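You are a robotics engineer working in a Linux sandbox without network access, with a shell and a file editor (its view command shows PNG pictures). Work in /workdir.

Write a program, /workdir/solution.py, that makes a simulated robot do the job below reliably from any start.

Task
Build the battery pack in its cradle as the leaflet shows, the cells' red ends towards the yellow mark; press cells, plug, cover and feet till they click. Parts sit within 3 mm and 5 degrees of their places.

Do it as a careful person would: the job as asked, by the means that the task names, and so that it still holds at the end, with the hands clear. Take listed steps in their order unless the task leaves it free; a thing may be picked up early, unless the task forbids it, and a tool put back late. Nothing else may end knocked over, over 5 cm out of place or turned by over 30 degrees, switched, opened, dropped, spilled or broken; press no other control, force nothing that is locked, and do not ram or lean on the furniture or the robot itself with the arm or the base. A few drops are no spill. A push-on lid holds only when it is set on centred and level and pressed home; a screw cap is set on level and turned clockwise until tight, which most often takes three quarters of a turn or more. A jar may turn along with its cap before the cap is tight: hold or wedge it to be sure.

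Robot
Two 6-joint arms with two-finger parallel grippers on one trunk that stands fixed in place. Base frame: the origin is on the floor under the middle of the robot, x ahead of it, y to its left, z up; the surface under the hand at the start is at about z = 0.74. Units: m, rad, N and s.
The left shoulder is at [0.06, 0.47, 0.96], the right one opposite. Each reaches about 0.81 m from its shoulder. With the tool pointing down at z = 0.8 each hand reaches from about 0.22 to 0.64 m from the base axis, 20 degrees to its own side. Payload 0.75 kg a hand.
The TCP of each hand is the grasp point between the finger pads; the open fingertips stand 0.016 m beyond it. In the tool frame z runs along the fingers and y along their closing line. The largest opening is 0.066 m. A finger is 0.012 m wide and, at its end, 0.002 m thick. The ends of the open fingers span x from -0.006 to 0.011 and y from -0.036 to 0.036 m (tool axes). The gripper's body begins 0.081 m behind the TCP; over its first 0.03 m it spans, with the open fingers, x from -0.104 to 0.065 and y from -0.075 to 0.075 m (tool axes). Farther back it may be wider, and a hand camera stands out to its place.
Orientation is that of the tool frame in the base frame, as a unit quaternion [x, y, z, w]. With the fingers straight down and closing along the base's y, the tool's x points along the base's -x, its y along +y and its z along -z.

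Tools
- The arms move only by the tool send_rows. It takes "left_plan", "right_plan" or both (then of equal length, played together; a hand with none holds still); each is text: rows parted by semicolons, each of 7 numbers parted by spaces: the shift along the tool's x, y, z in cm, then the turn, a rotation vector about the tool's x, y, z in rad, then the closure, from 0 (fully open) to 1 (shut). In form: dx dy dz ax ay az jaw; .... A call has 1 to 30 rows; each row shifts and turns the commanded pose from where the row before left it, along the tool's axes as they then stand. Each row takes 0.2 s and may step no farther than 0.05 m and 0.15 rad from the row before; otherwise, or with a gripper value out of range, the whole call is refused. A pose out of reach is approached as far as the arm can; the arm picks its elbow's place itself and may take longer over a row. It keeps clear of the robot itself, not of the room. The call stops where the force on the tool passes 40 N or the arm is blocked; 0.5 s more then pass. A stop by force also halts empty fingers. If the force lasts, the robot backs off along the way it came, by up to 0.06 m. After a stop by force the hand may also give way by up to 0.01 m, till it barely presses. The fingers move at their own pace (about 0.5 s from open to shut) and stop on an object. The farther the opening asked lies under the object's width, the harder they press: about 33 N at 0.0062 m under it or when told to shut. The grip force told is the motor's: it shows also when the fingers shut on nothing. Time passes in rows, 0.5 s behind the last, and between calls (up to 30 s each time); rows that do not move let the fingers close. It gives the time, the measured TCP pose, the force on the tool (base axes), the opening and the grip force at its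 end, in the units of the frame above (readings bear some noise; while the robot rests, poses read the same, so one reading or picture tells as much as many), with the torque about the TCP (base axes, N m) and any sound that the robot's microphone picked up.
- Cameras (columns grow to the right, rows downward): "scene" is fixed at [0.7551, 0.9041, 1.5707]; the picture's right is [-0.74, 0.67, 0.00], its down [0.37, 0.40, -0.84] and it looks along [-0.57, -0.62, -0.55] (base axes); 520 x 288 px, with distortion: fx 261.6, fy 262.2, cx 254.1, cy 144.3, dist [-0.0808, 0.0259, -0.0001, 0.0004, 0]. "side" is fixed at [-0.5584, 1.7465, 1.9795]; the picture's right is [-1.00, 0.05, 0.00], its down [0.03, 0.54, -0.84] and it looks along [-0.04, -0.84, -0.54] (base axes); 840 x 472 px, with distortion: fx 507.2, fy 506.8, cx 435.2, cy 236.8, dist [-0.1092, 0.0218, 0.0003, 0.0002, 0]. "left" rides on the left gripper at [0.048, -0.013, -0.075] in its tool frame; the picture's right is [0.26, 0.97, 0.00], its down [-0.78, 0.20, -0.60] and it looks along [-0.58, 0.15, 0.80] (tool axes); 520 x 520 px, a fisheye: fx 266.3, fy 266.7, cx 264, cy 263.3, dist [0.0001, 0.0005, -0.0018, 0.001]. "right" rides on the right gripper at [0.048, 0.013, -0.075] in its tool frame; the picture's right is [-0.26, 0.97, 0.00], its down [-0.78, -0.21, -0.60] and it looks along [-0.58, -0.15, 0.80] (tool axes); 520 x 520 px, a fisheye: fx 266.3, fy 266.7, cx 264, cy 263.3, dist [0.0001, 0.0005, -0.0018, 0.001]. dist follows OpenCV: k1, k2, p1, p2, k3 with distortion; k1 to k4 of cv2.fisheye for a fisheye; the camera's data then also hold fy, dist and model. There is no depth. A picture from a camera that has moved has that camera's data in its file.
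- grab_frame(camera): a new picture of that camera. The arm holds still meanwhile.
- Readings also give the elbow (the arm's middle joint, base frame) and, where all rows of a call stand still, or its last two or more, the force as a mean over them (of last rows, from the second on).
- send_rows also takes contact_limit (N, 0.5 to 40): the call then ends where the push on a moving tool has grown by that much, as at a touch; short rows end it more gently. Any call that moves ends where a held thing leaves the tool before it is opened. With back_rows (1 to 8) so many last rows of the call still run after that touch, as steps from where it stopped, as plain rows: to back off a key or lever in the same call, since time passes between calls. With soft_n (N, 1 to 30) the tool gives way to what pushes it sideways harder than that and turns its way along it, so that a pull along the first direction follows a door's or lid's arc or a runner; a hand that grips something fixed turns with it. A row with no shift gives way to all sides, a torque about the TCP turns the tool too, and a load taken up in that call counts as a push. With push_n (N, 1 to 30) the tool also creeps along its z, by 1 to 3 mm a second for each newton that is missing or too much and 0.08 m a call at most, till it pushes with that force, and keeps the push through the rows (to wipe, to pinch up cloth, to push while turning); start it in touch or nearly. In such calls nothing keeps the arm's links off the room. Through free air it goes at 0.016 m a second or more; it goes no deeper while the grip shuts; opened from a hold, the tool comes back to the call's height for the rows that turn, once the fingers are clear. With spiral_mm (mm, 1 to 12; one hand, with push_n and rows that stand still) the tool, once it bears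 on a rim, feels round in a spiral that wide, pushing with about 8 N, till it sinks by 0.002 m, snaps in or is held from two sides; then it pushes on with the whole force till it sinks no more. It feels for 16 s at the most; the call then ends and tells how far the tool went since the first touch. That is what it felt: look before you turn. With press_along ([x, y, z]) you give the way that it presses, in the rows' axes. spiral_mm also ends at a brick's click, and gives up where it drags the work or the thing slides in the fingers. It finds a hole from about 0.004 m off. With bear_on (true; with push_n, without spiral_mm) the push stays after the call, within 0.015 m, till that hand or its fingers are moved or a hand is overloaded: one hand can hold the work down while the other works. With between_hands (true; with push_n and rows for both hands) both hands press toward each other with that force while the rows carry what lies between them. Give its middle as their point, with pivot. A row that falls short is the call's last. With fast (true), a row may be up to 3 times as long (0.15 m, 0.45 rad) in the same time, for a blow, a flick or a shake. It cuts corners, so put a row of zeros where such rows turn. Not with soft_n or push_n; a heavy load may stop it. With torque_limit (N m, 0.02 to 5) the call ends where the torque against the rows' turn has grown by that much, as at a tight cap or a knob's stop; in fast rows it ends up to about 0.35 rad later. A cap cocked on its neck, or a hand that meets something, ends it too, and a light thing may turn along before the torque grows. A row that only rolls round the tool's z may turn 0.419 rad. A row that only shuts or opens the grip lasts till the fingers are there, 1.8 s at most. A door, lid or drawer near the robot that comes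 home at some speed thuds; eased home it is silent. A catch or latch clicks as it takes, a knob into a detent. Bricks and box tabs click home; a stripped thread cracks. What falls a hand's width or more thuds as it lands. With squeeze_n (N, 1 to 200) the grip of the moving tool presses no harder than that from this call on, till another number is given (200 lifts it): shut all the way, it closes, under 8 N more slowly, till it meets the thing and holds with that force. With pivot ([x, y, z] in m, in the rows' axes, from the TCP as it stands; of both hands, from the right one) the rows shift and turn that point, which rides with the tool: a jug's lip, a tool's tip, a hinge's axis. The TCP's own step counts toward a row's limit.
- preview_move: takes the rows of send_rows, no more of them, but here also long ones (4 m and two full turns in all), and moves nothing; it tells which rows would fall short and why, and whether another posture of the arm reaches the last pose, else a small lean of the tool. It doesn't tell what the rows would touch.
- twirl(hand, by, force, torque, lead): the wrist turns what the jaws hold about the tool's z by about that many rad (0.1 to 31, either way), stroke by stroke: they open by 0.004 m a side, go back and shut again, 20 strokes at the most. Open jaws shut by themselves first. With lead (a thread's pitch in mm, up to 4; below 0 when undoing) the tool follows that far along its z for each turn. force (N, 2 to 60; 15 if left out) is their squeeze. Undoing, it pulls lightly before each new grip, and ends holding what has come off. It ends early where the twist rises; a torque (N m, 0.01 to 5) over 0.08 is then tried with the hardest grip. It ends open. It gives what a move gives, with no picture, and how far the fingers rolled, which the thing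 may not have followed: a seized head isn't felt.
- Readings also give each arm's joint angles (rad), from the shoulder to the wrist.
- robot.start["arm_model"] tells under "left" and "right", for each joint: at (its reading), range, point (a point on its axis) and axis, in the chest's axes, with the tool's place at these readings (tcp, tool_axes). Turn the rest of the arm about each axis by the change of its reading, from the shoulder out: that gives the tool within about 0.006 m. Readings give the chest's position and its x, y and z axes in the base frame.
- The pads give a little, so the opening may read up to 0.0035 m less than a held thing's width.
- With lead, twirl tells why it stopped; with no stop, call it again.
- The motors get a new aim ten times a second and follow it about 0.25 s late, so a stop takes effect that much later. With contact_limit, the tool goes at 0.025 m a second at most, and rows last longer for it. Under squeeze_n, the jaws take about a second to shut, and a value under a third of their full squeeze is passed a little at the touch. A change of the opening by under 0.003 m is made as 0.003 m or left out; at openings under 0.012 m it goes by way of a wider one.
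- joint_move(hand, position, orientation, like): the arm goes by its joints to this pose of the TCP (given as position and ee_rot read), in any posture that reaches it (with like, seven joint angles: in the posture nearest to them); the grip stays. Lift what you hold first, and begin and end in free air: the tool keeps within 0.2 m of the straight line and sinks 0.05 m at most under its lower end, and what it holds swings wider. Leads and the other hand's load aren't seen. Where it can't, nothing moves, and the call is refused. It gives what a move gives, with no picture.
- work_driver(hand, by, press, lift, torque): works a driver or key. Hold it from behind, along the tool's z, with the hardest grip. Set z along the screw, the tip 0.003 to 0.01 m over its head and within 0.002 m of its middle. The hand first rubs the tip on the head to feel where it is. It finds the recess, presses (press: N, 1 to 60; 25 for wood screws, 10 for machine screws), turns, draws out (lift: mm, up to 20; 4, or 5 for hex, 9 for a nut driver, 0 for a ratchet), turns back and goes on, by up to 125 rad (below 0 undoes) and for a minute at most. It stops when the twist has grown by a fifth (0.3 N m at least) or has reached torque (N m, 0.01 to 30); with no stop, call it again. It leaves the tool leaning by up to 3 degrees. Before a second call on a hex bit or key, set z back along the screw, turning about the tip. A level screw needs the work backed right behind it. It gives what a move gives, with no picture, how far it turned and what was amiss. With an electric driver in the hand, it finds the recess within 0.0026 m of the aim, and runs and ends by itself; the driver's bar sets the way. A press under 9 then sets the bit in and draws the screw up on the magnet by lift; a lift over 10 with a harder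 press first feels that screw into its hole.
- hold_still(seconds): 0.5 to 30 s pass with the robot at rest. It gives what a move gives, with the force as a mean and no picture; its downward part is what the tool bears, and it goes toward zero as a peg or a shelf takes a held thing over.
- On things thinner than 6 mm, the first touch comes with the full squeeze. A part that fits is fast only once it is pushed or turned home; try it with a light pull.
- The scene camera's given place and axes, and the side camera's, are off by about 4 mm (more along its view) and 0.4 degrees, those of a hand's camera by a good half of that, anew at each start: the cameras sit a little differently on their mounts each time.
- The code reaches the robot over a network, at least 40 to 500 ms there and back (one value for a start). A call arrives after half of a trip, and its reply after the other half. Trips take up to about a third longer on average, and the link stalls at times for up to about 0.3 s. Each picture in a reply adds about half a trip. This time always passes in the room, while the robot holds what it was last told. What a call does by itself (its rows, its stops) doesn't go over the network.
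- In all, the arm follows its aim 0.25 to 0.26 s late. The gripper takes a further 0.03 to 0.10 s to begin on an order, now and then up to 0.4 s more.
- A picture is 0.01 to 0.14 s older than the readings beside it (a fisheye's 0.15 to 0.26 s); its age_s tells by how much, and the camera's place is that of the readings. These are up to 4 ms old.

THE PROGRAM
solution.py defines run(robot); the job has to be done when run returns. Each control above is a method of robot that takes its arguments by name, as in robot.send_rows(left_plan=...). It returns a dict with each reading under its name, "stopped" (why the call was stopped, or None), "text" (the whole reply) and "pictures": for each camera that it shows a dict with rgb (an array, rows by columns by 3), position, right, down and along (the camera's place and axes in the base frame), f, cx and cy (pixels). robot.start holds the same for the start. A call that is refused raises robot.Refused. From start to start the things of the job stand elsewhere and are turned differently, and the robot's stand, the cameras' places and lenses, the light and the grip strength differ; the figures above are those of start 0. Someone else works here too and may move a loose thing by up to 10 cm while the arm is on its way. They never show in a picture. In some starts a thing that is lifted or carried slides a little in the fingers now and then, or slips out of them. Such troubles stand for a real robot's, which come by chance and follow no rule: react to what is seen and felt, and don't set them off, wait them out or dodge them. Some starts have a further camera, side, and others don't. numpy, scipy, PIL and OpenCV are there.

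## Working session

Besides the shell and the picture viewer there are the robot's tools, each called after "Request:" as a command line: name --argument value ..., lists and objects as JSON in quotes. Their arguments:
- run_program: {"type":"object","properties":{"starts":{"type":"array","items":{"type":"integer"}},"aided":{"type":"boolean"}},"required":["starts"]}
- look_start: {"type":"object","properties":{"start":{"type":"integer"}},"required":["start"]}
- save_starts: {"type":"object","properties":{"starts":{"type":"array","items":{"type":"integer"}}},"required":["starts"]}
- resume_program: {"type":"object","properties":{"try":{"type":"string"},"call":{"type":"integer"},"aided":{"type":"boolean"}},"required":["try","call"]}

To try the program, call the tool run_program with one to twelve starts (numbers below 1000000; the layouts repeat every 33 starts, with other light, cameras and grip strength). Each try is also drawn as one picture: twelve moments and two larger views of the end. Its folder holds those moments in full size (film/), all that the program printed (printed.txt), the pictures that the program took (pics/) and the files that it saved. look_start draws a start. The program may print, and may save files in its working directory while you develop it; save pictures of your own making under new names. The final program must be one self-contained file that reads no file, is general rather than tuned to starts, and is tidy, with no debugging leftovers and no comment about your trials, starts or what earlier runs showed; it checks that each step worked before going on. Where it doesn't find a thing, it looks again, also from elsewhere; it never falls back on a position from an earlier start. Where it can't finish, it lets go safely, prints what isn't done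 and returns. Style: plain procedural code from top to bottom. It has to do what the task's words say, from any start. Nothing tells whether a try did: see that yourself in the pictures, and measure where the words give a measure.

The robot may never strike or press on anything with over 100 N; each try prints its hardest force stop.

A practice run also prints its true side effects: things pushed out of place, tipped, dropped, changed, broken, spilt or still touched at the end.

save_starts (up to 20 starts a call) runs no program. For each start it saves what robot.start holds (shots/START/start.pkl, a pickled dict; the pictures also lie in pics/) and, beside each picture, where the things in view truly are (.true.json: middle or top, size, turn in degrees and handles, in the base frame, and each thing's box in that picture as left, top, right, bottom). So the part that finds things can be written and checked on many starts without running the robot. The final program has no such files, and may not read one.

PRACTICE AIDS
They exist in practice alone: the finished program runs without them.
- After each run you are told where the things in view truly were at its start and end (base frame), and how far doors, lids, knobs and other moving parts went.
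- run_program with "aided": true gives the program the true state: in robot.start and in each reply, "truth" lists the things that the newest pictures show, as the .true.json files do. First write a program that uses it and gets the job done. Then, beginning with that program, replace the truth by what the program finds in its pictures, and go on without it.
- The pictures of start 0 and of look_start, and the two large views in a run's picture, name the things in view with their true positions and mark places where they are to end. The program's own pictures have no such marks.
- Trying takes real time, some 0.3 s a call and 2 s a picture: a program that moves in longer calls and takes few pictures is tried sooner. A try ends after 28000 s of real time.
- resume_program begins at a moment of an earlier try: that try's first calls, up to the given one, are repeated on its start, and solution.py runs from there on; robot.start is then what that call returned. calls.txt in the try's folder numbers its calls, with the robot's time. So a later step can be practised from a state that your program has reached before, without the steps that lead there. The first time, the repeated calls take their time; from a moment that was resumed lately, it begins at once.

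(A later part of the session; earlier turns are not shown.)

Request:
run_program --starts '[0,1,2,5,10,19,22,27]'

```text
start 0: the program ran to its end; ended at 16 s after 12 calls; force stops 0; side effects: none; picture: runs/010_start0/film.png
truly, at the start (base frame, m): battery shell middle [0.398, 0.11, 0.747], turned 3.0 degrees; protection board middle [0.388, -0.068, 0.753], turned -88.0 degrees; battery cell middle [0.566, -0.193, 0.749], turned 171.0 degrees; battery cell middle [0.542, -0.063, 0.754], turned -2.0 degrees; battery cell middle [0.565, -0.127, 0.749], turned -102.0 degrees; battery cell middle [0.43, -0.151, 0.752], turned -153.0 degrees; battery cell middle [0.303, -0.258, 0.749], turned -77.0 degrees; battery cell middle [0.411, -0.024, 0.749], turned -66.0 degrees; plug block middle [0.549, -0.521, 0.748], turned -95.0 degrees; battery cover middle [0.41, -0.347, 0.75], turned -86.0 degrees; rubber foot middle [0.436, -0.083, 0.746], turned -33.0 degrees; rubber foot middle [0.541, -0.271, 0.746], turned -122.0 degrees; cell holder middle [0.349, -0.07, 0.745], turned -88.0 degrees; leaflet middle [0.734, -0.189, 0.873], turned -87.0 degrees; dusty fan middle [0.447, -0.57, 0.746], turned -78.0 degrees; laptop drive middle [0.492, 0.275, 0.795], turned -125.0 degrees
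truly, at the end (base frame, m): battery shell middle [0.398, 0.11, 0.747], turned 3.0 degrees; protection board middle [0.388, -0.068, 0.753], turned -88.0 degrees; battery cell middle [0.566, -0.193, 0.749], turned 171.0 degrees; battery cell middle [0.542, -0.063, 0.754], turned -2.0 degrees; battery cell middle [0.565, -0.127, 0.749], turned -102.0 degrees; battery cell middle [0.43, -0.151, 0.752], turned -153.0 degrees; battery cell middle [0.303, -0.258, 0.749], turned -77.0 degrees; battery cell middle [0.411, -0.024, 0.749], turned -66.0 degrees; plug block middle [0.549, -0.521, 0.748], turned -95.0 degrees; battery cover middle [0.41, -0.347, 0.75], turned -86.0 degrees; rubber foot middle [0.436, -0.083, 0.746], turned -33.0 degrees; rubber foot middle [0.541, -0.271, 0.746], turned -122.0 degrees; laptop drive middle [0.492, 0.275, 0.795], turned -125.0 degrees; drive holder middle [0.492, 0.275, 0.753], turned -125.0 degrees; leaflet middle [0.734, -0.189, 0.873], turned -87.0 degrees; green plug middle [0.542, 0.369, 0.746], turned -90.0 degrees
False [  0.   0. 746.] 0.0 6

start 1: the program ran to its end; ended at 93 s after 64 calls; force stops 0; side effects: none; picture: runs/010_start1/film.png
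truly, at the start (base frame, m): battery shell middle [0.51, 0.307, 0.747], turned 8.0 degrees; protection board middle [0.389, 0.042, 0.753], turned -89.0 degrees; battery cell middle [0.474, 0.083, 0.755], turned 110.0 degrees; battery cell middle [0.34, 0.169, 0.752], turned -127.0 degrees; battery cell middle [0.48, -0.012, 0.755], turned -127.0 degrees; battery cell middle [0.546, 0.081, 0.753], turned 151.0 degrees; battery cell middle [0.345, -0.312, 0.749], turned -49.0 degrees; battery cell middle [0.344, -0.059, 0.753], turned -179.0 degrees; plug block middle [0.665, -0.259, 0.748], turned -136.0 degrees; battery cover middle [0.441, -0.163, 0.75], turned -3.0 degrees; rubber foot middle [0.429, -0.07, 0.746], turned 1.0 degrees; rubber foot middle [0.584, -0.056, 0.746], turned -75.0 degrees; cell holder middle [0.35, 0.041, 0.745], turned -89.0 degrees; laptop drive middle [0.492, 0.425, 0.795], turned -125.0 degrees; dusty fan middle [0.447, -0.42, 0.746], turned -78.0 degrees; drive holder middle [0.492, 0.425, 0.753], turned -125.0 degrees
truly, at the end (base frame, m): battery shell middle [0.51, 0.307, 0.747], turned 8.0 degrees; protection board middle [0.389, 0.042, 0.753], turned -89.0 degrees; battery cell middle [0.474, 0.083, 0.755], turned 110.0 degrees; battery cell middle [0.34, 0.169, 0.752], turned -127.0 degrees; battery cell middle [0.48, -0.012, 0.755], turned -127.0 degrees; battery cell middle [0.546, 0.081, 0.753], turned 151.0 degrees; battery cell middle [0.345, -0.312, 0.749], turned -49.0 degrees; battery cell middle [0.344, -0.059, 0.753], turned -179.0 degrees; plug block middle [0.665, -0.259, 0.748], turned -136.0 degrees; battery cover middle [0.441, -0.163, 0.75], turned -3.0 degrees; rubber foot middle [0.429, -0.07,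 0.746], turned 1.0 degrees; rubber foot middle [0.584, -0.056, 0.746], turned -75.0 degrees; cell holder middle [0.35, 0.041, 0.745], turned -89.0 degrees; leaflet middle [0.732, 0.019, 0.873], turned -83.0 degrees; laptop drive middle [0.492, 0.425, 0.795], turned -125.0 degrees; drive holder middle [0.492, 0.425, 0.753], turned -125.0 degrees
True [493.55  46.1  745.1 ] -90.18 15

start 2: the program ran to its end; ended at 116 s after 64 calls; force stops 0; side effects: none; picture: runs/010_start2/film.png
truly, at the start (base frame, m): battery shell middle [0.458, 0.277, 0.747], turned -162.0 degrees; protection board middle [0.363, 0.043, 0.753], turned -88.0 degrees; battery cell middle [0.3, 0.252, 0.749], turned -107.0 degrees; battery cell middle [0.305, 0.046, 0.753], turned -161.0 degrees; battery cell middle [0.28, -0.267, 0.749], turned -81.0 degrees; battery cell middle [0.432, 0.08, 0.753], turned -168.0 degrees; battery cell middle [0.486, -0.013, 0.755], turned 106.0 degrees; battery cell middle [0.548, 0.069, 0.753], turned 138.0 degrees; plug block middle [0.48, -0.327, 0.748], turned 129.0 degrees; battery cover middle [0.43, -0.2, 0.75], turned 10.0 degrees; rubber foot middle [0.362, -0.282, 0.746], turned -141.0 degrees; rubber foot middle [0.577, -0.238, 0.746], turned 159.0 degrees; cell holder middle [0.324, 0.041, 0.745], turned -88.0 degrees; laptop drive middle [0.492, 0.425, 0.795], turned -125.0 degrees; drive holder middle [0.492, 0.425, 0.753], turned -125.0 degrees; dusty fan middle [0.447, -0.42, 0.746], turned -78.0 degrees
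truly, at the end (base frame, m): battery shell middle [0.458, 0.277, 0.747], turned -162.0 degrees; protection board middle [0.363, 0.043, 0.753], turned -88.0 degrees; battery cell middle [0.3, 0.252, 0.749], turned -107.0 degrees; battery cell middle [0.305, 0.046, 0.753], turned -161.0 degrees; battery cell middle [0.28, -0.267, 0.749], turned -81.0 degrees; battery cell middle [0.432, 0.08, 0.753], turned -168.0 degrees; battery cell middle [0.486, -0.013, 0.755], turned 106.0 degrees; battery cell middle [0.548, 0.069, 0.753], turned 138.0 degrees; plug block middle [0.48, -0.327, 0.748], turned 129.0 degrees; battery cover middle [0.43, -0.2, 0.75], turned 10.0 degrees; rubber foot middle [0.362, -0.282, 0.746], turned -141.0 degrees; rubber foot middle [0.577, -0.238, 0.746], turned 159.0 degrees; cell holder middle [0.324, 0.041, 0.745], turned -88.0 degrees; leaflet middle [0.751, 0.0, 0.873], turned -87.0 degrees; laptop drive middle [0.492, 0.425, 0.795], turned -125.0 degrees; drive holder middle [0.492, 0.425, 0.753], turned -125.0 degrees
True [495.12  47.06 744.95] -90.51 17

start 5: the program ran to its end; ended at 13 s after 12 calls; force stops 0; side effects: none; picture: runs/010_start5/film.png
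truly, at the start (base frame, m): battery shell middle [0.392, 0.139, 0.747], turned -11.0 degrees; protection board middle [0.381, -0.068, 0.753], turned -86.0 degrees; battery cell middle [0.504, -0.154, 0.755], turned -64.0 degrees; battery cell middle [0.304, 0.027, 0.755], turned 43.0 degrees; battery cell middle [0.43, -0.183, 0.749], turned 98.0 degrees; battery cell middle [0.327, -0.171, 0.753], turned 98.0 degrees; battery cell middle [0.551, -0.034, 0.753], turned 148.0 degrees; battery cell middle [0.579, -0.115, 0.749], turned 132.0 degrees; plug block middle [0.457, -0.488, 0.748], turned -62.0 degrees; battery cover middle [0.433, -0.329, 0.75], turned 7.0 degrees; rubber foot middle [0.376, -0.251, 0.746], turned 17.0 degrees; laptop drive middle [0.492, 0.275, 0.795], turned -125.0 degrees; cell holder middle [0.342, -0.071, 0.745], turned -86.0 degrees; drive holder middle [0.492, 0.275, 0.753], turned -125.0 degrees; dusty fan middle [0.447, -0.57, 0.746], turned -78.0 degrees; leaflet middle [0.763, -0.139, 0.873], turned -102.0 degrees
truly, at the end (base frame, m): battery shell middle [0.392, 0.139, 0.747], turned -11.0 degrees; protection board middle [0.381, -0.068, 0.753], turned -86.0 degrees; battery cell middle [0.504, -0.154, 0.755], turned -64.0 degrees; battery cell middle [0.304, 0.027, 0.755], turned 43.0 degrees; battery cell middle [0.43, -0.183, 0.749], turned 98.0 degrees; battery cell middle [0.327, -0.171, 0.753], turned 98.0 degrees; battery cell middle [0.551, -0.034, 0.753], turned 148.0 degrees; battery cell middle [0.579, -0.115, 0.749], turned 132.0 degrees; plug block middle [0.457, -0.488, 0.748], turned -62.0 degrees; battery cover middle [0.433, -0.329, 0.75], turned 7.0 degrees; rubber foot middle [0.577, -0.184,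 0.746], turned 1.0 degrees; rubber foot middle [0.376, -0.251, 0.746], turned 17.0 degrees; laptop drive middle [0.492, 0.275, 0.795], turned -125.0 degrees; drive holder middle [0.492, 0.275, 0.753], turned -125.0 degrees; green plug middle [0.542, 0.369, 0.746], turned -90.0 degrees; leaflet middle [0.763, -0.139, 0.873], turned -102.0 degrees
False [  0.   0. 746.] 0.0 6

start 10: the program ran to its end; ended at 107 s after 64 calls; force stops 0; side effects: none; picture: runs/010_start10/film.png
truly, at the start (base frame, m): battery shell middle [0.43, 0.274, 0.747], turned -12.0 degrees; protection board middle [0.346, 0.05, 0.753], turned -89.0 degrees; battery cell middle [0.342, 0.167, 0.753], turned 94.0 degrees; battery cell middle [0.298, 0.109, 0.753], turned 1.0 degrees; battery cell middle [0.376, -0.192, 0.749], turned -134.0 degrees; battery cell middle [0.447, 0.08, 0.755], turned 157.0 degrees; battery cell middle [0.533, -0.014, 0.749], turned -120.0 degrees; battery cell middle [0.446, -0.034, 0.755], turned 102.0 degrees; plug block middle [0.326, -0.119, 0.748], turned 124.0 degrees; battery cover middle [0.478, -0.299, 0.75], turned 13.0 degrees; rubber foot middle [0.47, -0.115, 0.746], turned 91.0 degrees; rubber foot middle [0.241, -0.133, 0.746], turned -55.0 degrees; cell holder middle [0.307, 0.049, 0.745], turned -89.0 degrees; laptop drive middle [0.442, 0.425, 0.795], turned -125.0 degrees; dusty fan middle [0.397, -0.42, 0.746], turned -78.0 degrees; drive holder middle [0.442, 0.425, 0.753], turned -125.0 degrees
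truly, at the end (base frame, m): battery shell middle [0.43, 0.274, 0.747], turned -12.0 degrees; protection board middle [0.346, 0.05, 0.753], turned -89.0 degrees; battery cell middle [0.342, 0.167, 0.753], turned 94.0 degrees; battery cell middle [0.298, 0.109, 0.753], turned 1.0 degrees; battery cell middle [0.376, -0.192, 0.749], turned -134.0 degrees; battery cell middle [0.447, 0.08, 0.755], turned 157.0 degrees; battery cell middle [0.533, -0.014, 0.749], turned -120.0 degrees; battery cell middle [0.446, -0.034, 0.755], turned 102.0 degrees; plug block middle [0.326, -0.119, 0.748], turned 124.0 degrees; battery cover middle [0.478, -0.299, 0.75], turned 13.0 degrees; rubber foot middle [0.47, -0.115, 0.746], turned 91.0 degrees; rubber foot middle [0.241, -0.133, 0.746], turned -55.0 degrees; cell holder middle [0.307, 0.049, 0.745], turned -89.0 degrees; laptop drive middle [0.442, 0.425, 0.795], turned -125.0 degrees; leaflet middle [0.707, 0.116, 0.873], turned -82.0 degrees; drive holder middle [0.442, 0.425, 0.753], turned -125.0 degrees
True [443.3   49.24 744.55] -90.19 16

start 19: the program ran to its end; ended at 12 s after 12 calls; force stops 0; side effects: none; picture: runs/010_start19/film.png
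truly, at the start (base frame, m): battery shell middle [0.393, 0.158, 0.747], turned 175.0 degrees; protection board middle [0.354, -0.034, 0.753], turned -90.0 degrees; battery cell middle [0.541, -0.153, 0.754], turned -150.0 degrees; battery cell middle [0.447, 0.072, 0.749], turned -149.0 degrees; battery cell middle [0.356, -0.222, 0.749], turned 104.0 degrees; battery cell middle [0.435, -0.129, 0.753], turned 152.0 degrees; battery cell middle [0.588, -0.286, 0.749], turned -43.0 degrees; battery cell middle [0.594, -0.094, 0.749], turned 59.0 degrees; plug block middle [0.564, -0.387, 0.748], turned -135.0 degrees; battery cover middle [0.392, -0.393, 0.75], turned -87.0 degrees; rubber foot middle [0.435, -0.196, 0.746], turned -128.0 degrees; rubber foot middle [0.46, -0.475, 0.746], turned 20.0 degrees; cell holder middle [0.315, -0.035, 0.745], turned -90.0 degrees; laptop drive middle [0.492, 0.275, 0.795], turned -125.0 degrees; drive holder middle [0.492, 0.275, 0.753], turned -125.0 degrees; dusty fan middle [0.447, -0.57, 0.746], turned -78.0 degrees
truly, at the end (base frame, m): battery shell middle [0.393, 0.158, 0.747], turned 175.0 degrees; protection board middle [0.354, -0.034, 0.753], turned -90.0 degrees; battery cell middle [0.541, -0.153, 0.754], turned -150.0 degrees; battery cell middle [0.447, 0.072, 0.749], turned -149.0 degrees; battery cell middle [0.356, -0.222, 0.749], turned 104.0 degrees; battery cell middle [0.435, -0.129, 0.753], turned 152.0 degrees; battery cell middle [0.588, -0.286, 0.749], turned -43.0 degrees; battery cell middle [0.594, -0.094, 0.749], turned 59.0 degrees; plug block middle [0.564, -0.387, 0.748], turned -135.0 degrees; battery cover middle [0.392, -0.393, 0.75], turned -87.0 degrees; rubber foot middle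 [0.435, -0.196, 0.746], turned -128.0 degrees; rubber foot middle [0.46, -0.475, 0.746], turned 20.0 degrees; laptop drive middle [0.492, 0.275, 0.795], turned -125.0 degrees; drive holder middle [0.492, 0.275, 0.753], turned -125.0 degrees; green plug middle [0.542, 0.369, 0.746], turned -90.0 degrees; leaflet middle [0.717, 0.006, 0.873], turned -82.0 degrees
False [  0.   0. 746.] 0.0 6

start 22: the program ran to its end; ended at 93 s after 64 calls; force stops 0; side effects: none; picture: runs/010_start22/film.png
truly, at the start (base frame, m): battery shell middle [0.425, 0.235, 0.747], turned -16.0 degrees; protection board middle [0.373, -0.013, 0.753], turned -81.0 degrees; battery cell middle [0.464, 0.039, 0.755], turned 119.0 degrees; battery cell middle [0.522, 0.168, 0.749], turned 0.0 degrees; battery cell middle [0.41, -0.013, 0.749], turned 47.0 degrees; battery cell middle [0.604, -0.006, 0.749], turned -66.0 degrees; battery cell middle [0.326, -0.061, 0.753], turned -68.0 degrees; battery cell middle [0.342, -0.14, 0.753], turned 47.0 degrees; plug block middle [0.553, -0.081, 0.748], turned -53.0 degrees; battery cover middle [0.564, -0.257, 0.75], turned -90.0 degrees; rubber foot middle [0.396, -0.318, 0.746], turned 129.0 degrees; rubber foot middle [0.629, -0.312, 0.746], turned -177.0 degrees; cell holder middle [0.334, -0.019, 0.745], turned -81.0 degrees; laptop drive middle [0.492, 0.375, 0.795], turned -125.0 degrees; drive holder middle [0.492, 0.375, 0.753], turned -125.0 degrees
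truly, at the end (base frame, m): battery shell middle [0.425, 0.235, 0.747], turned -16.0 degrees; protection board middle [0.373, -0.013, 0.753], turned -81.0 degrees; battery cell middle [0.464, 0.039, 0.755], turned 119.0 degrees; battery cell middle [0.522, 0.168, 0.749], turned 0.0 degrees; battery cell middle [0.41, -0.013, 0.749], turned 47.0 degrees; battery cell middle [0.604, -0.006, 0.749], turned -66.0 degrees; battery cell middle [0.326, -0.061, 0.753], turned -68.0 degrees; battery cell middle [0.342, -0.14, 0.753], turned 47.0 degrees; plug block middle [0.553, -0.081, 0.748], turned -53.0 degrees; battery cover middle [0.564, -0.257, 0.75], turned -90.0 degrees; rubber foot middle [0.396, -0.318, 0.746], turned 129.0 degrees; cell holder middle [0.334, -0.019, 0.745], turned -81.0 degrees; leaflet middle [0.752, 0.027, 0.873], turned -91.0 degrees; laptop drive middle [0.492, 0.375, 0.795], turned -125.0 degrees; green network lead middle [0.466, 0.515, 0.743]; drive holder middle [0.492, 0.375, 0.753], turned -125.0 degrees
True [499.04  -2.08 744.82] -90.5 16

start 27: the program ran to its end; ended at 98 s after 66 calls; force stops 0; side effects: none; picture: runs/010_start27/film.png
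truly, at the start (base frame, m): battery shell middle [0.45, 0.314, 0.747], turned 155.0 degrees; protection board middle [0.442, 0.1, 0.753], turned -90.0 degrees; battery cell middle [0.512, 0.154, 0.755], turned -172.0 degrees; battery cell middle [0.388, -0.095, 0.749], turned -36.0 degrees; battery cell middle [0.507, 0.045, 0.755], turned -76.0 degrees; battery cell middle [0.305, 0.077, 0.749], turned -28.0 degrees; battery cell middle [0.626, 0.068, 0.749], turned -125.0 degrees; battery cell middle [0.49, -0.141, 0.749], turned -130.0 degrees; plug block middle [0.357, -0.126, 0.748], turned -105.0 degrees; battery cover middle [0.601, -0.15, 0.75], turned -109.0 degrees; rubber foot middle [0.486, -0.266, 0.746], turned -153.0 degrees; rubber foot middle [0.402, -0.205, 0.746], turned 31.0 degrees; cell holder middle [0.403, 0.1, 0.745], turned -90.0 degrees; dusty fan middle [0.497, -0.37, 0.746], turned -78.0 degrees
truly, at the end (base frame, m): battery shell middle [0.45, 0.314, 0.747], turned 155.0 degrees; protection board middle [0.442, 0.1, 0.753], turned -90.0 degrees; battery cell middle [0.512, 0.154, 0.755], turned -172.0 degrees; battery cell middle [0.388, -0.095, 0.749], turned -36.0 degrees; battery cell middle [0.507, 0.045, 0.755], turned -76.0 degrees; battery cell middle [0.305, 0.077, 0.749], turned -28.0 degrees; battery cell middle [0.626, 0.068, 0.749], turned -125.0 degrees; battery cell middle [0.49, -0.141, 0.749], turned -130.0 degrees; plug block middle [0.357, -0.126, 0.748], turned -105.0 degrees; battery cover middle [0.601, -0.15, 0.75], turned -109.0 degrees; cell holder middle [0.403, 0.1, 0.745], turned -90.0 degrees; leaflet middle [0.781, 0.031, 0.873], turned -91.0 degrees; laptop drive middle [0.542, 0.475, 0.795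], turned -125.0 degrees; drive holder middle [0.542, 0.475, 0.753], turned -125.0 degrees; green network lead middle [0.515, 0.615, 0.743]; dusty fan middle [0.497, -0.37, 0.746], turned -78.0 degrees
True [544.46  99.14 745.75] -90.3 17
```

```bash
cd /workdir && ls && wc -l src/* dev/* && cat build.sh
```

```text
__pycache__
build.sh
cal1.pkl
cal1.py
cal1.txt
cal2.py
cal3.py
dev
kin.py
lib.py
pics
runs
shots
solution.py
src
start0
tools_truth.py
tools_view.py
v
vis0.py
  243 src/a_base.py
  212 src/b_see.py
   17 src/c_shapes.py
  177 src/d_calib.py
    9 src/z_run.py
   17 dev/common.py
   20 dev/survey.py
  695 total
#!/bin/bash
# usage: build.sh [dev-file ...]  -> solution.py
cd /workdir
cat src/[a-z]_*.py "$@" > solution.py
cat src/[a-z]_*.py > lib.py
python3 -m py_compile solution.py
```

```bash
cd /workdir && cat src/a_base.py src/b_see.py
```

```text
"""Builds the battery pack: shell, six cells, board, plug, cover and two feet, in the leaflet's order.

The arms calibrate themselves on the cradle. Every part is then found in the hand cameras, measured
again in the fingers, brought over its seat, pressed home and checked in a last picture.
Poses are 4 x 4 matrices; lengths are in metres unless a name or comment says otherwise.
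"""
import cv2
import numpy as np
from scipy.spatial.transform import Rotation

HANDS = ('left', 'right')
SIDE = {'left': 1, 'right': -1}
OTHER = {'left': 'right', 'right': 'left'}
MM = 0.001
DEG = np.pi / 180
TABLE = 0.74
WIDEST = 0.066

S = {}  # everything that the program knows; filled by run()


# ---------------------------------------------------------------- poses

def rx(a):
    return np.array([[1, 0, 0], [0, np.cos(a), -np.sin(a)], [0, np.sin(a), np.cos(a)]])


def ry(a):
    return np.array([[np.cos(a), 0, np.sin(a)], [0, 1, 0], [-np.sin(a), 0, np.cos(a)]])


def rz(a):
    return np.array([[np.cos(a), -np.sin(a), 0], [np.sin(a), np.cos(a), 0], [0, 0, 1]])


def rot(vector):
    return cv2.Rodrigues(np.array(vector, float))[0]


def rotvec(R):
    return Rotation.from_matrix(R).as_rotvec()


def pose(R=np.eye(3), p=(0, 0, 0)):
    M = np.eye(4)
    M[:3, :3], M[:3, 3] = R, p
    return M


def shift(x=0.0, y=0.0, z=0.0):
    return pose(p=(x, y, z))


def inv(M):
    return pose(M[:3, :3].T, -M[:3, :3].T @ M[:3, 3])


def apply(M, points):
    return np.asarray(points, float) @ M[:3, :3].T + M[:3, 3]


def twist(x):
    return pose(rot(x[3:]), x[:3])


def untwist(M):
    return np.r_[M[:3, 3], rotvec(M[:3, :3])]


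def yaw_of(M):
    return np.arctan2(M[1, 0], M[0, 0])


def wrap(a):
    return (a + np.pi) % (2 * np.pi) - np.pi


def unit(v):
    return v / (np.linalg.norm(v, axis=-1, keepdims=True) + 1e-12)


def orthonormal(R):
    u, _, v = np.linalg.svd(R)
    return u @ v


def lying(x, y, z, yaw):
    return pose(rz(yaw), (x, y, z))


# ---------------------------------------------------------------- the arms

DOWN = np.diag([-1.0, 1.0, -1.0])
FLANGE = ry(-np.pi / 2) @ DOWN
UPPER_ARM, ELBOW_BEND, FOREARM, HAND_LENGTH = 0.30585, 0.19595, 0.3, 0.1998
REACH = 0.596  # shoulder to wrist, with the elbow still a little bent
SLACK = np.array([3, 13, 4, 4, 4, 5]) * 1e-3  # how far a joint's aim leads it before friction lets it move
SAG = np.array([0, -12, 0, 0, 0, 0]) * 1e-3  # middle of that band


def shoulder(hand):
    return np.array([0.06, 0.47 * SIDE[hand], 0.96])


def forward(hand, q):
    """Tool pose and Jacobian at the six joint angles q."""
    base = shoulder(hand)
    A = rz(q[0])
    elbow = base + (A @ ry(q[1] + ELBOW_BEND))[:, 2] * UPPER_ARM
    B = A @ ry(q[1] + q[2] - np.pi / 2)
    wrist = elbow + B[:, 0] * FOREARM
    C = B @ rx(q[3])
    D = C @ ry(q[4])
    R = D @ rx(q[5]) @ FLANGE
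    p = wrist + R[:, 2] * HAND_LENGTH
    axes = np.array([A[:, 2], A[:, 1], A[:, 1], B[:, 0], C[:, 1], D[:, 0]])
    arms = p - np.array([base, base, elbow, wrist, wrist, wrist])
    return pose(R, p), np.hstack([np.cross(axes, arms), axes]).T


def wrist_of(hand, M):
    return M[:3, 3] - M[:3, 2] * HAND_LENGTH - shoulder(hand)


def joints(hand, M):
    """Joint angles for a tool pose, with the elbow up."""
    w = wrist_of(hand, M)
    bend = np.arccos(np.clip((w @ w - UPPER_ARM ** 2 - FOREARM ** 2) / (2 * UPPER_ARM * FOREARM), -1, 1))
    lean = np.arctan2(np.hypot(w[0], w[1]), w[2])
    lean -= np.arctan2(FOREARM * np.sin(bend), UPPER_ARM + FOREARM * np.cos(bend))
    q = [np.arctan2(w[1], w[0]), lean - ELBOW_BEND, bend + ELBOW_BEND]
    W = (rz(q[0]) @ ry(q[1] + q[2] - np.pi / 2)).T @ M[:3, :3] @ FLANGE.T
    return np.array(q + [np.arctan2(W[1, 0], -W[2, 0]), np.arccos(np.clip(W[0, 0], -1, 1)),
                         np.arctan2(W[0, 1], W[0, 2])])


def read_pose(hand):
    reading = S['reading']
    return pose(Rotation.from_quat(reading[hand + '_ee_rot']).as_matrix(), reading[hand + '_position'])


def true_pose(hand, as_read):
    return forward(hand, joints(hand, as_read) + S['offsets'][hand])[0]


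def tool(hand):
    """Where the tool truly is."""
    return true_pose(hand, read_pose(hand))


def opening(hand):
    return S['reading'][hand + '_gripper_width']


def in_reach(hand, M, reach=REACH):
    if not 0.22 < np.linalg.norm(wrist_of(hand, M)) < reach:
        return False
    q = joints(hand, M)
    return abs(q[3]) < 1.3 and 0.3 < q[4] < 2.1 and abs(q[5]) < 2.88 and q[2] < 2.9


def pulled_in(hand, M, reach=REACH):
    """The pose, drawn towards the shoulder as far as is needed to reach it."""
    w = wrist_of(hand, M)
    keep = min(1.0, np.sqrt(max(reach ** 2 - w[2] ** 2, 0.01)) / np.hypot(w[0], w[1]))
    return shift(*(w[:2] * (keep - 1))) @ M


def send(paths, **options):
    """Plays the aims in paths (hand: list of poses, all of one length); returns the last reply."""
    count = len(next(iter(paths.values())))
    for first in range(0, count, 30):
        plans = {}
        for hand, path in paths.items():
            rows = []
            for aim in path[first:first + 30]:
                step = untwist(inv(S['aim'][hand]) @ aim) * [100, 100, 100, 1, 1, 1]
                rows.append(' '.join('%.5f' % v for v in [*step, 1 - S['jaw'][hand] / WIDEST]))
                S['aim'][hand] = aim
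            plans[hand + '_plan'] = '; '.join(rows)
        reply = S['robot'].send_rows(**plans, **options)
        S['reading'].update(reply)
        S['clicks'] += 'click' in reply['text']
        if reply['stopped']:
            for hand in paths:
                S['aim'][hand] = forward(hand, joints(hand, read_pose(hand)) + SAG)[0]
                S['lead'][hand] = np.zeros(6)
            break
    return reply


def route(hand, start, end, pace):
    """Poses from start to end along a line, turning the way that the wrist's roll allows."""
    turn = joints(hand, end) - joints(hand, start)
    spin = Rotation.from_matrix(end[:3, :3] @ start[:3, :3].T).as_quat()
    spin = turn[0] - turn[5] + wrap(2 * np.arctan2(spin[2], spin[3]) - turn[0] + turn[5])
    tilt = rotvec(start[:3, :3].T @ rz(-spin) @ end[:3, :3])
    line = end[:3, 3] - start[:3, 3]
    count = int(max(np.linalg.norm(line) / pace, (abs(spin) + np.linalg.norm(tilt)) / 0.14)) + 1
    reach = max(REACH, *(np.linalg.norm(wrist_of(hand, M)) + 1e-6 for M in (start, end)))
    while True:
        path = [pulled_in(hand, pose(rz(spin * t) @ start[:3, :3] @ rot(tilt * t), start[:3, 3] + line * t), reach)
                for t in np.arange(count + 1) / count]
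        if max(np.linalg.norm(a[:3, 3] - b[:3, 3]) for a, b in zip(path, path[1:])) < 0.048:
            return path[1:]
        count += 1


def aims(hand, targets, pace):
    """The aims that bring the tool through the true poses in targets, with friction allowed for."""
    now = joints(hand, read_pose(hand))
    lead = S['lead'][hand]
    stretch = wrap(joints(hand, S['aim'][hand]) - now)
    usual = SAG + lead * SLACK
    bias = np.clip(stretch, usual - 0.012 - SLACK, usual + 0.012 + SLACK) - lead * SLACK
    S['aim'][hand] = forward(hand, now + bias + lead * SLACK)[0]
    path = [S['aim'][hand]]
    for target in targets:
        goal = joints(hand, pulled_in(hand, target, 0.602)) - S['offsets'][hand]
        far = np.abs(goal - now).max() > 0.25
        lead = np.where(np.abs(goal - now) > 0.0012, np.sign(goal - now), lead)
        bias = bias + (SAG - bias) * 0.3 * far
        goal[2] = max(goal[2], ELBOW_BEND + 0.1)
        path += route(hand, path[-1], forward(hand, goal + bias + lead * SLACK)[0], pace)
        now = goal
    S['lead'][hand] = lead
    return path[1:]


def move(hand, *targets, pace=0.035):
    path = aims(hand, targets, pace)
    return send({hand: path + path[-1:]})


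def move_both(targets):
    paths = {hand: aims(hand, targets[hand], 0.035) for hand in HANDS}
    count = max(len(path) for path in paths.values()) + 1
    return send({hand: path + path[-1:] * (count - len(path)) for hand, path in paths.items()})


def set_jaw(hand, width, **options):
    S['jaw'][hand] = float(np.clip(width, 0, WIDEST))
    return send({hand: [S['aim'][hand]] * 2}, **options)


# ---------------------------------------------------------------- pictures

MOUNT = {hand: pose(orthonormal([[0.2563 * s, -0.7757, -0.5766], [0.9666, 0.2057 * s, 0.1529 * s], [0, -0.5966, 0.8026]]),
                    (0.0475, -0.0125 * s, -0.0746)) for hand, s in SIDE.items()}
# Corners of a hull around one open finger, in the tool frame (mm).
FINGER_HULL = MM * np.array([[9, 32.5, 16.8], [0, 32.2, 15.4], [-22, 35, -60], [-22, 38, -80], [12.5, 64, -22],
                             [13, 95, -42], [16, 95, -62], [18, 38, -80]])


def pixels(lens, points):
    """Fisheye projection of points in the camera frame."""
    r = np.hypot(points[..., 0], points[..., 1]) + 1e-12
    angle = np.arctan2(r, points[..., 2])
    k, t = lens['dist'], angle * angle
    scale = angle * (1 + t * (k[0] + t * (k[1] + t * (k[2] + t * k[3])))) / r
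    return np.stack([lens['cx'] + lens['f'] * scale * points[..., 0],
                     lens['cy'] + lens['fy'] * scale * points[..., 1]], -1)


def sample(image, at):
    flat = at.reshape(-1, 2).astype(np.float32)
    count = len(flat)
    flat = np.vstack([flat, np.zeros((1024 - count % 1024, 2), np.float32)]).reshape(-1, 1024, 2)
    values = cv2.remap(image, flat, None, cv2.INTER_LINEAR)
    return values.reshape(flat.shape[0] * 1024, -1)[:count].reshape(at.shape[:-1] + image.shape[2:])


def mount(hand):
    """The camera's pose in the tool frame."""
    return MOUNT[hand] @ twist(S['mount'][hand])


def eye(picture):
    """The camera's true pose when it took the picture."""
    return true_pose(picture['hand'], picture['tool']) @ mount(picture['hand'])


def free_view(picture):
    """Mask of the pixels that show neither the gripper nor the black rim."""
    height, width = picture['rgb'].shape[:2]
    v, u = np.mgrid[:height, :width]
    u, v = (u - picture['cx']) / picture['f'], (v - picture['cy']) / picture['fy']
    rays = np.dstack([u, v, np.hypot(u, v) / np.tan(np.hypot(u, v) + 1e-9)]) @ mount(picture['hand'])[:3, :3].T
    free = ((np.hypot(u, v) < 1.1) & (unit(rays)[..., 2] > 0.02)).astype(np.uint8)
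    mix = np.linspace(0, 1, 12)[:, None, None, None]
    for side in (1, -1):
        hull = (FINGER_HULL - [0, (WIDEST - picture['opening']) / 2, 0]) * [1, side, 1]
        points = apply(inv(mount(picture['hand'])), (hull[:, None] * mix + hull[None] * (1 - mix)).reshape(-1, 3))
        flat = cv2.convexHull((points[:, :2] / np.maximum(points[:, 2:], 0.002)).astype(np.float32))[:, 0]
        rim = unit(np.c_[flat, np.ones(len(flat))])
        rim = (rim[:, None] * (1 - mix[:, 0, 0]) + np.roll(rim, -1, 0)[:, None] * mix[:, 0, 0]).reshape(-1, 3)
        cv2.fillPoly(free, [np.int32(np.round(pixels(picture, rim)))], 0)
    return cv2.erode(free, np.ones((5, 5), np.uint8), borderValue=0).astype(np.float32)


def prepare(hand, raw, width):
    picture = {key: raw[key] for key in ('rgb', 'f', 'fy', 'cx', 'cy', 'dist')}
    camera = pose(orthonormal(np.stack([raw['right'], raw['down'], raw['along']], 1)), raw['position'])
    picture.update(hand=hand, tool=camera @ inv(MOUNT[hand]), opening=width)
    picture['smooth'] = cv2.GaussianBlur(raw['rgb'].astype(np.float32), (0, 0), 0.7)
    picture['free'] = free_view(picture)
    return picture


def look(hand):
    return prepare(hand, S['robot'].grab_frame(camera=hand)['pictures'][hand], opening(hand))


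def top_view(picture, frame, half_x, half_y, step):
    """The picture laid on the x-y plane of frame (columns along x), with the mask of what is seen."""
    x, y = np.meshgrid(np.arange(-half_x, half_x + 1e-9, step), np.arange(-half_y, half_y + 1e-9, step))
    at = pixels(picture, apply(inv(eye(picture)) @ frame, np.dstack([x, y, 0 * x]))).astype(np.float32)
    return (cv2.remap(picture['smooth'], at, None, cv2.INTER_LINEAR),
            cv2.remap(picture['free'], at, None, cv2.INTER_LINEAR) > 0.99, apply(frame, np.dstack([x, y, 0 * x])))


# ---------------------------------------------------------------- fitting outlines
# An outline is an array with one row for each edge point: place, direction of the edge, a direction
# that points out of the thing, and the mix of red, green and blue that is higher inside than outside.

BRIGHT = np.ones(3) / 3
DARK = -BRIGHT
YELLOW = np.array([0.5, 0.5, -1])
GREEN = np.array([-0.6, 1, -0.4])
RED = np.array([1, -0.6, -0.4])
BLUE = np.array([-0.8, -0.2, 1])


def edge(a, b, outward, colour, step=3.0, margin=1.0):
    """Edge points from a to b, both in mm."""
    a, b = np.array(a, float), np.array(b, float)
    length = np.linalg.norm(b - a)
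    t = np.linspace(margin / length, 1 - margin / length, max(2, int(length / step)))[:, None]
    return np.hstack([(a + (b - a) * t) * MM, np.tile(np.r_[(b - a) / length, outward, colour], (len(t), 1))])


def rectangle(x0, x1, y0, y1, z, colour, step=3.0, margin=1.0):
    return np.vstack([edge((x0, y0, z), (x1, y0, z), (0, -1, 0), colour, step, margin),
                      edge((x0, y1, z), (x1, y1, z), (0, 1, 0), colour, step, margin),
                      edge((x0, y0, z), (x0, y1, z), (-1, 0, 0), colour, step, margin),
                      edge((x1, y0, z), (x1, y1, z), (1, 0, 0), colour, step, margin)])


def box_outline(low, high, viewer, colour, step=3.0, inner=False):
    """The silhouette of a box (mm) as seen from viewer (m); with inner, its other visible edges too."""
    corners = np.array([low, high], float)
    facing = np.array([viewer / MM < corners[0], viewer / MM > corners[1]])
    edges = []
    for along, i, j in ((0, 1, 2), (1, 0, 2), (2, 0, 1)):
        for si, sj in ((0, 0), (0, 1), (1, 0), (1, 1)):
            if facing[si, i] != facing[sj, j] or inner and facing[si, i]:
                ends, outward = corners.copy(), np.zeros(3)
                ends[:, i], ends[:, j] = corners[si, i], corners[sj, j]
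                outward[[i, j]] = 2 * si - 1, 2 * sj - 1
                edges.append(edge(ends[0], ends[1], outward, colour, step, 0.6))
    return np.vstack(edges) if edges else np.zeros((0, 12))


def hidden(points, viewer, boxes):
    """Which points lie behind one of the boxes, each given as (pose, low corner, high corner)."""
    behind = np.zeros(len(points), bool)
    for frame, low, high in boxes:
        origin = apply(inv(frame), viewer)
        rays = apply(inv(frame), points) - origin + 1e-12
        near, far = np.sort([(np.array(low) - origin) / rays, (np.array(high) - origin) / rays], 0)
        behind |= near.max(1) < np.minimum(far.min(1), 0.995)
    return behind


def find_edges(picture, M, outline, radius, any_sign):
    """For each outline point the best edge within radius pixels: place, normal, strength, in view."""
    P = outline[:, :3]
    at = pixels(picture, apply(M, P))
    along = unit(pixels(picture, apply(M, P + outline[:, 3:6] * 1e-4)) - at)
    normal = along[:, ::-1] * [1, -1]
    normal *= np.sign(((pixels(picture, apply(M, P + outline[:, 6:9] * 1e-4)) - at) * normal).sum(1))[:, None]
    steps = np.arange(-radius - 1, radius + 1.01, 0.5)
    comb = (at[:, None, None] + steps[:, None, None] * normal[:, None, None]
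            + np.array([-1.3, 0, 1.3])[:, None] * along[:, None, None])
    profile = (sample(picture['smooth'], comb).mean(2) * outline[:, None, 9:]).sum(2)
    free = sample(picture['free'], comb[:, :, 1]) > 0.99
    slope = (profile[:, :-2] - profile[:, 2:]) * (free[:, :-2] & free[:, 2:])
    slope = np.abs(slope) if any_sign else slope
    peaks = slope[:, 1:-1] * ((slope[:, 1:-1] >= slope[:, :-2]) & (slope[:, 1:-1] >= slope[:, 2:]))
    best = (peaks * (1 - 0.5 * (steps[2:-2] / radius) ** 2)).argmax(1)
    rows = np.arange(len(P))
    a, b, c = (slope[rows, best + i] for i in range(3))
    offset = steps[best + 2] + 0.25 * np.clip((a - c) / (a - 2 * b + c - 1e-6), -1, 1)
    middle = len(steps) // 2
    return at + offset[:, None] * normal, normal, peaks[rows, best], free[:, middle - 2:middle + 3].all(1)


def fit(picture, shape, start, spread, boxes=(), radii=(7, 5, 3, 2, 2), any_sign=False, least=3.0):
    """Fits shape (viewer -> outline) near the pose start; spread is the prior's deviation in start's axes.

    Gives the pose, the information that the picture holds on it, the number of edge points
    that agree, and their share of those in view."""
    camera = eye(picture)
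    prior = np.diag(1 / np.square(spread))
    X = start
    for radius in radii:
        outline = shape(apply(inv(X), camera[:3, 3]))
        outline = outline[~hidden(apply(X, outline[:, :3]), camera[:3, 3], boxes)]
        if len(outline) < 6:
            return {'pose': X, 'info': np.zeros((6, 6)), 'count': 0, 'share': 0.0}
        found, normal, strength, in_view = find_edges(picture, inv(camera) @ X, outline, radius, any_sign)
        trust = in_view * np.clip(strength / least - 1, 0, 1)
        for _ in range(3):
            M = inv(camera) @ X
            points = apply(M, outline[:, :3])
            at = pixels(picture, points)
            miss = ((at - found) * normal).sum(1)
            slope = np.stack([((pixels(picture, points + d * 1e-5) - at) * normal).sum(1) for d in M[:3, :3].T], 1) / 1e-5
            J = np.hstack([slope, np.cross(outline[:, :3], slope)])
            weight = trust / (1 + (miss / (0.3 * radius)) ** 2) ** 2 / (0.45 * radius) ** 2
            info = J.T @ (J * weight[:, None])
            X = X @ twist(-np.linalg.solve(info + prior, J.T @ (weight * miss) + prior @ untwist(inv(start) @ X)))
    agree = (trust > 0) & (np.abs(miss) < 0.9)
    return {'pose': X, 'info': info, 'count': int(agree.sum()), 'share': agree.sum() / max(in_view.sum(), 1),
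            'outline': outline, 'agree': agree, 'found': found, 'normal': normal, 'in_view': in_view}


def scan(picture, shape, start, reach, turn, boxes=(), any_sign=False):
    """The pose on the plane of start, within reach and turn of it, where the outline meets most edges."""
    camera = eye(picture)
    outline = shape(apply(inv(start), camera[:3, 3]))
    outline = outline[~hidden(apply(start, outline[:, :3]), camera[:3, 3], boxes)]
    outline = outline[::max(1, len(outline) // 70)]
    if len(outline) < 6:
        return start
    blurred = cv2.GaussianBlur(picture['smooth'], (0, 0), 1.5)
    slopes = [cv2.Sobel(blurred, -1, dx, 1 - dx) / 8 * picture['free'][..., None] for dx in (1, 0)]
    step = max(3.0 * np.linalg.norm(camera[:3, 3] - start[:3, 3]) / picture['f'], reach / 14)
    grid = np.arange(-int(reach / step), int(reach / step) + 1) * step
    shifts = np.stack(np.meshgrid(grid, grid, [0]), -1).reshape(-1, 3)
    turns = int(turn * np.abs(outline[:, :2]).max() / step / 1.5) + 1
    best = (-1, start)
    for angle in np.linspace(-turn, turn, 2 * turns + 1):
        X = start @ pose(rz(angle))
        M = inv(camera) @ X
        points = apply(M, outline[:, :3])
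        at = pixels(picture, points)
        normal = unit(pixels(picture, apply(M, outline[:, :3] + outline[:, 3:6] * 1e-4)) - at)[:, ::-1] * [1, -1]
        normal *= np.sign(((pixels(picture, apply(M, outline[:, :3] + outline[:, 6:9] * 1e-4)) - at) * normal).sum(1))[:, None]
        moved = pixels(picture, (points + (shifts @ M[:3, :3].T)[:, None]).astype(np.float32))
        drop = -sum((sample(slopes[i], moved) * (outline[:, 9:] * normal[:, i:i + 1])).sum(2) for i in (0, 1))
        score = np.sqrt(np.clip(np.abs(drop) if any_sign else drop, 0, 12)).sum(1)
        if score.max() > best[0]:
            best = (score.max(), X @ shift(*shifts[score.argmax()]))
    return best[1]
```

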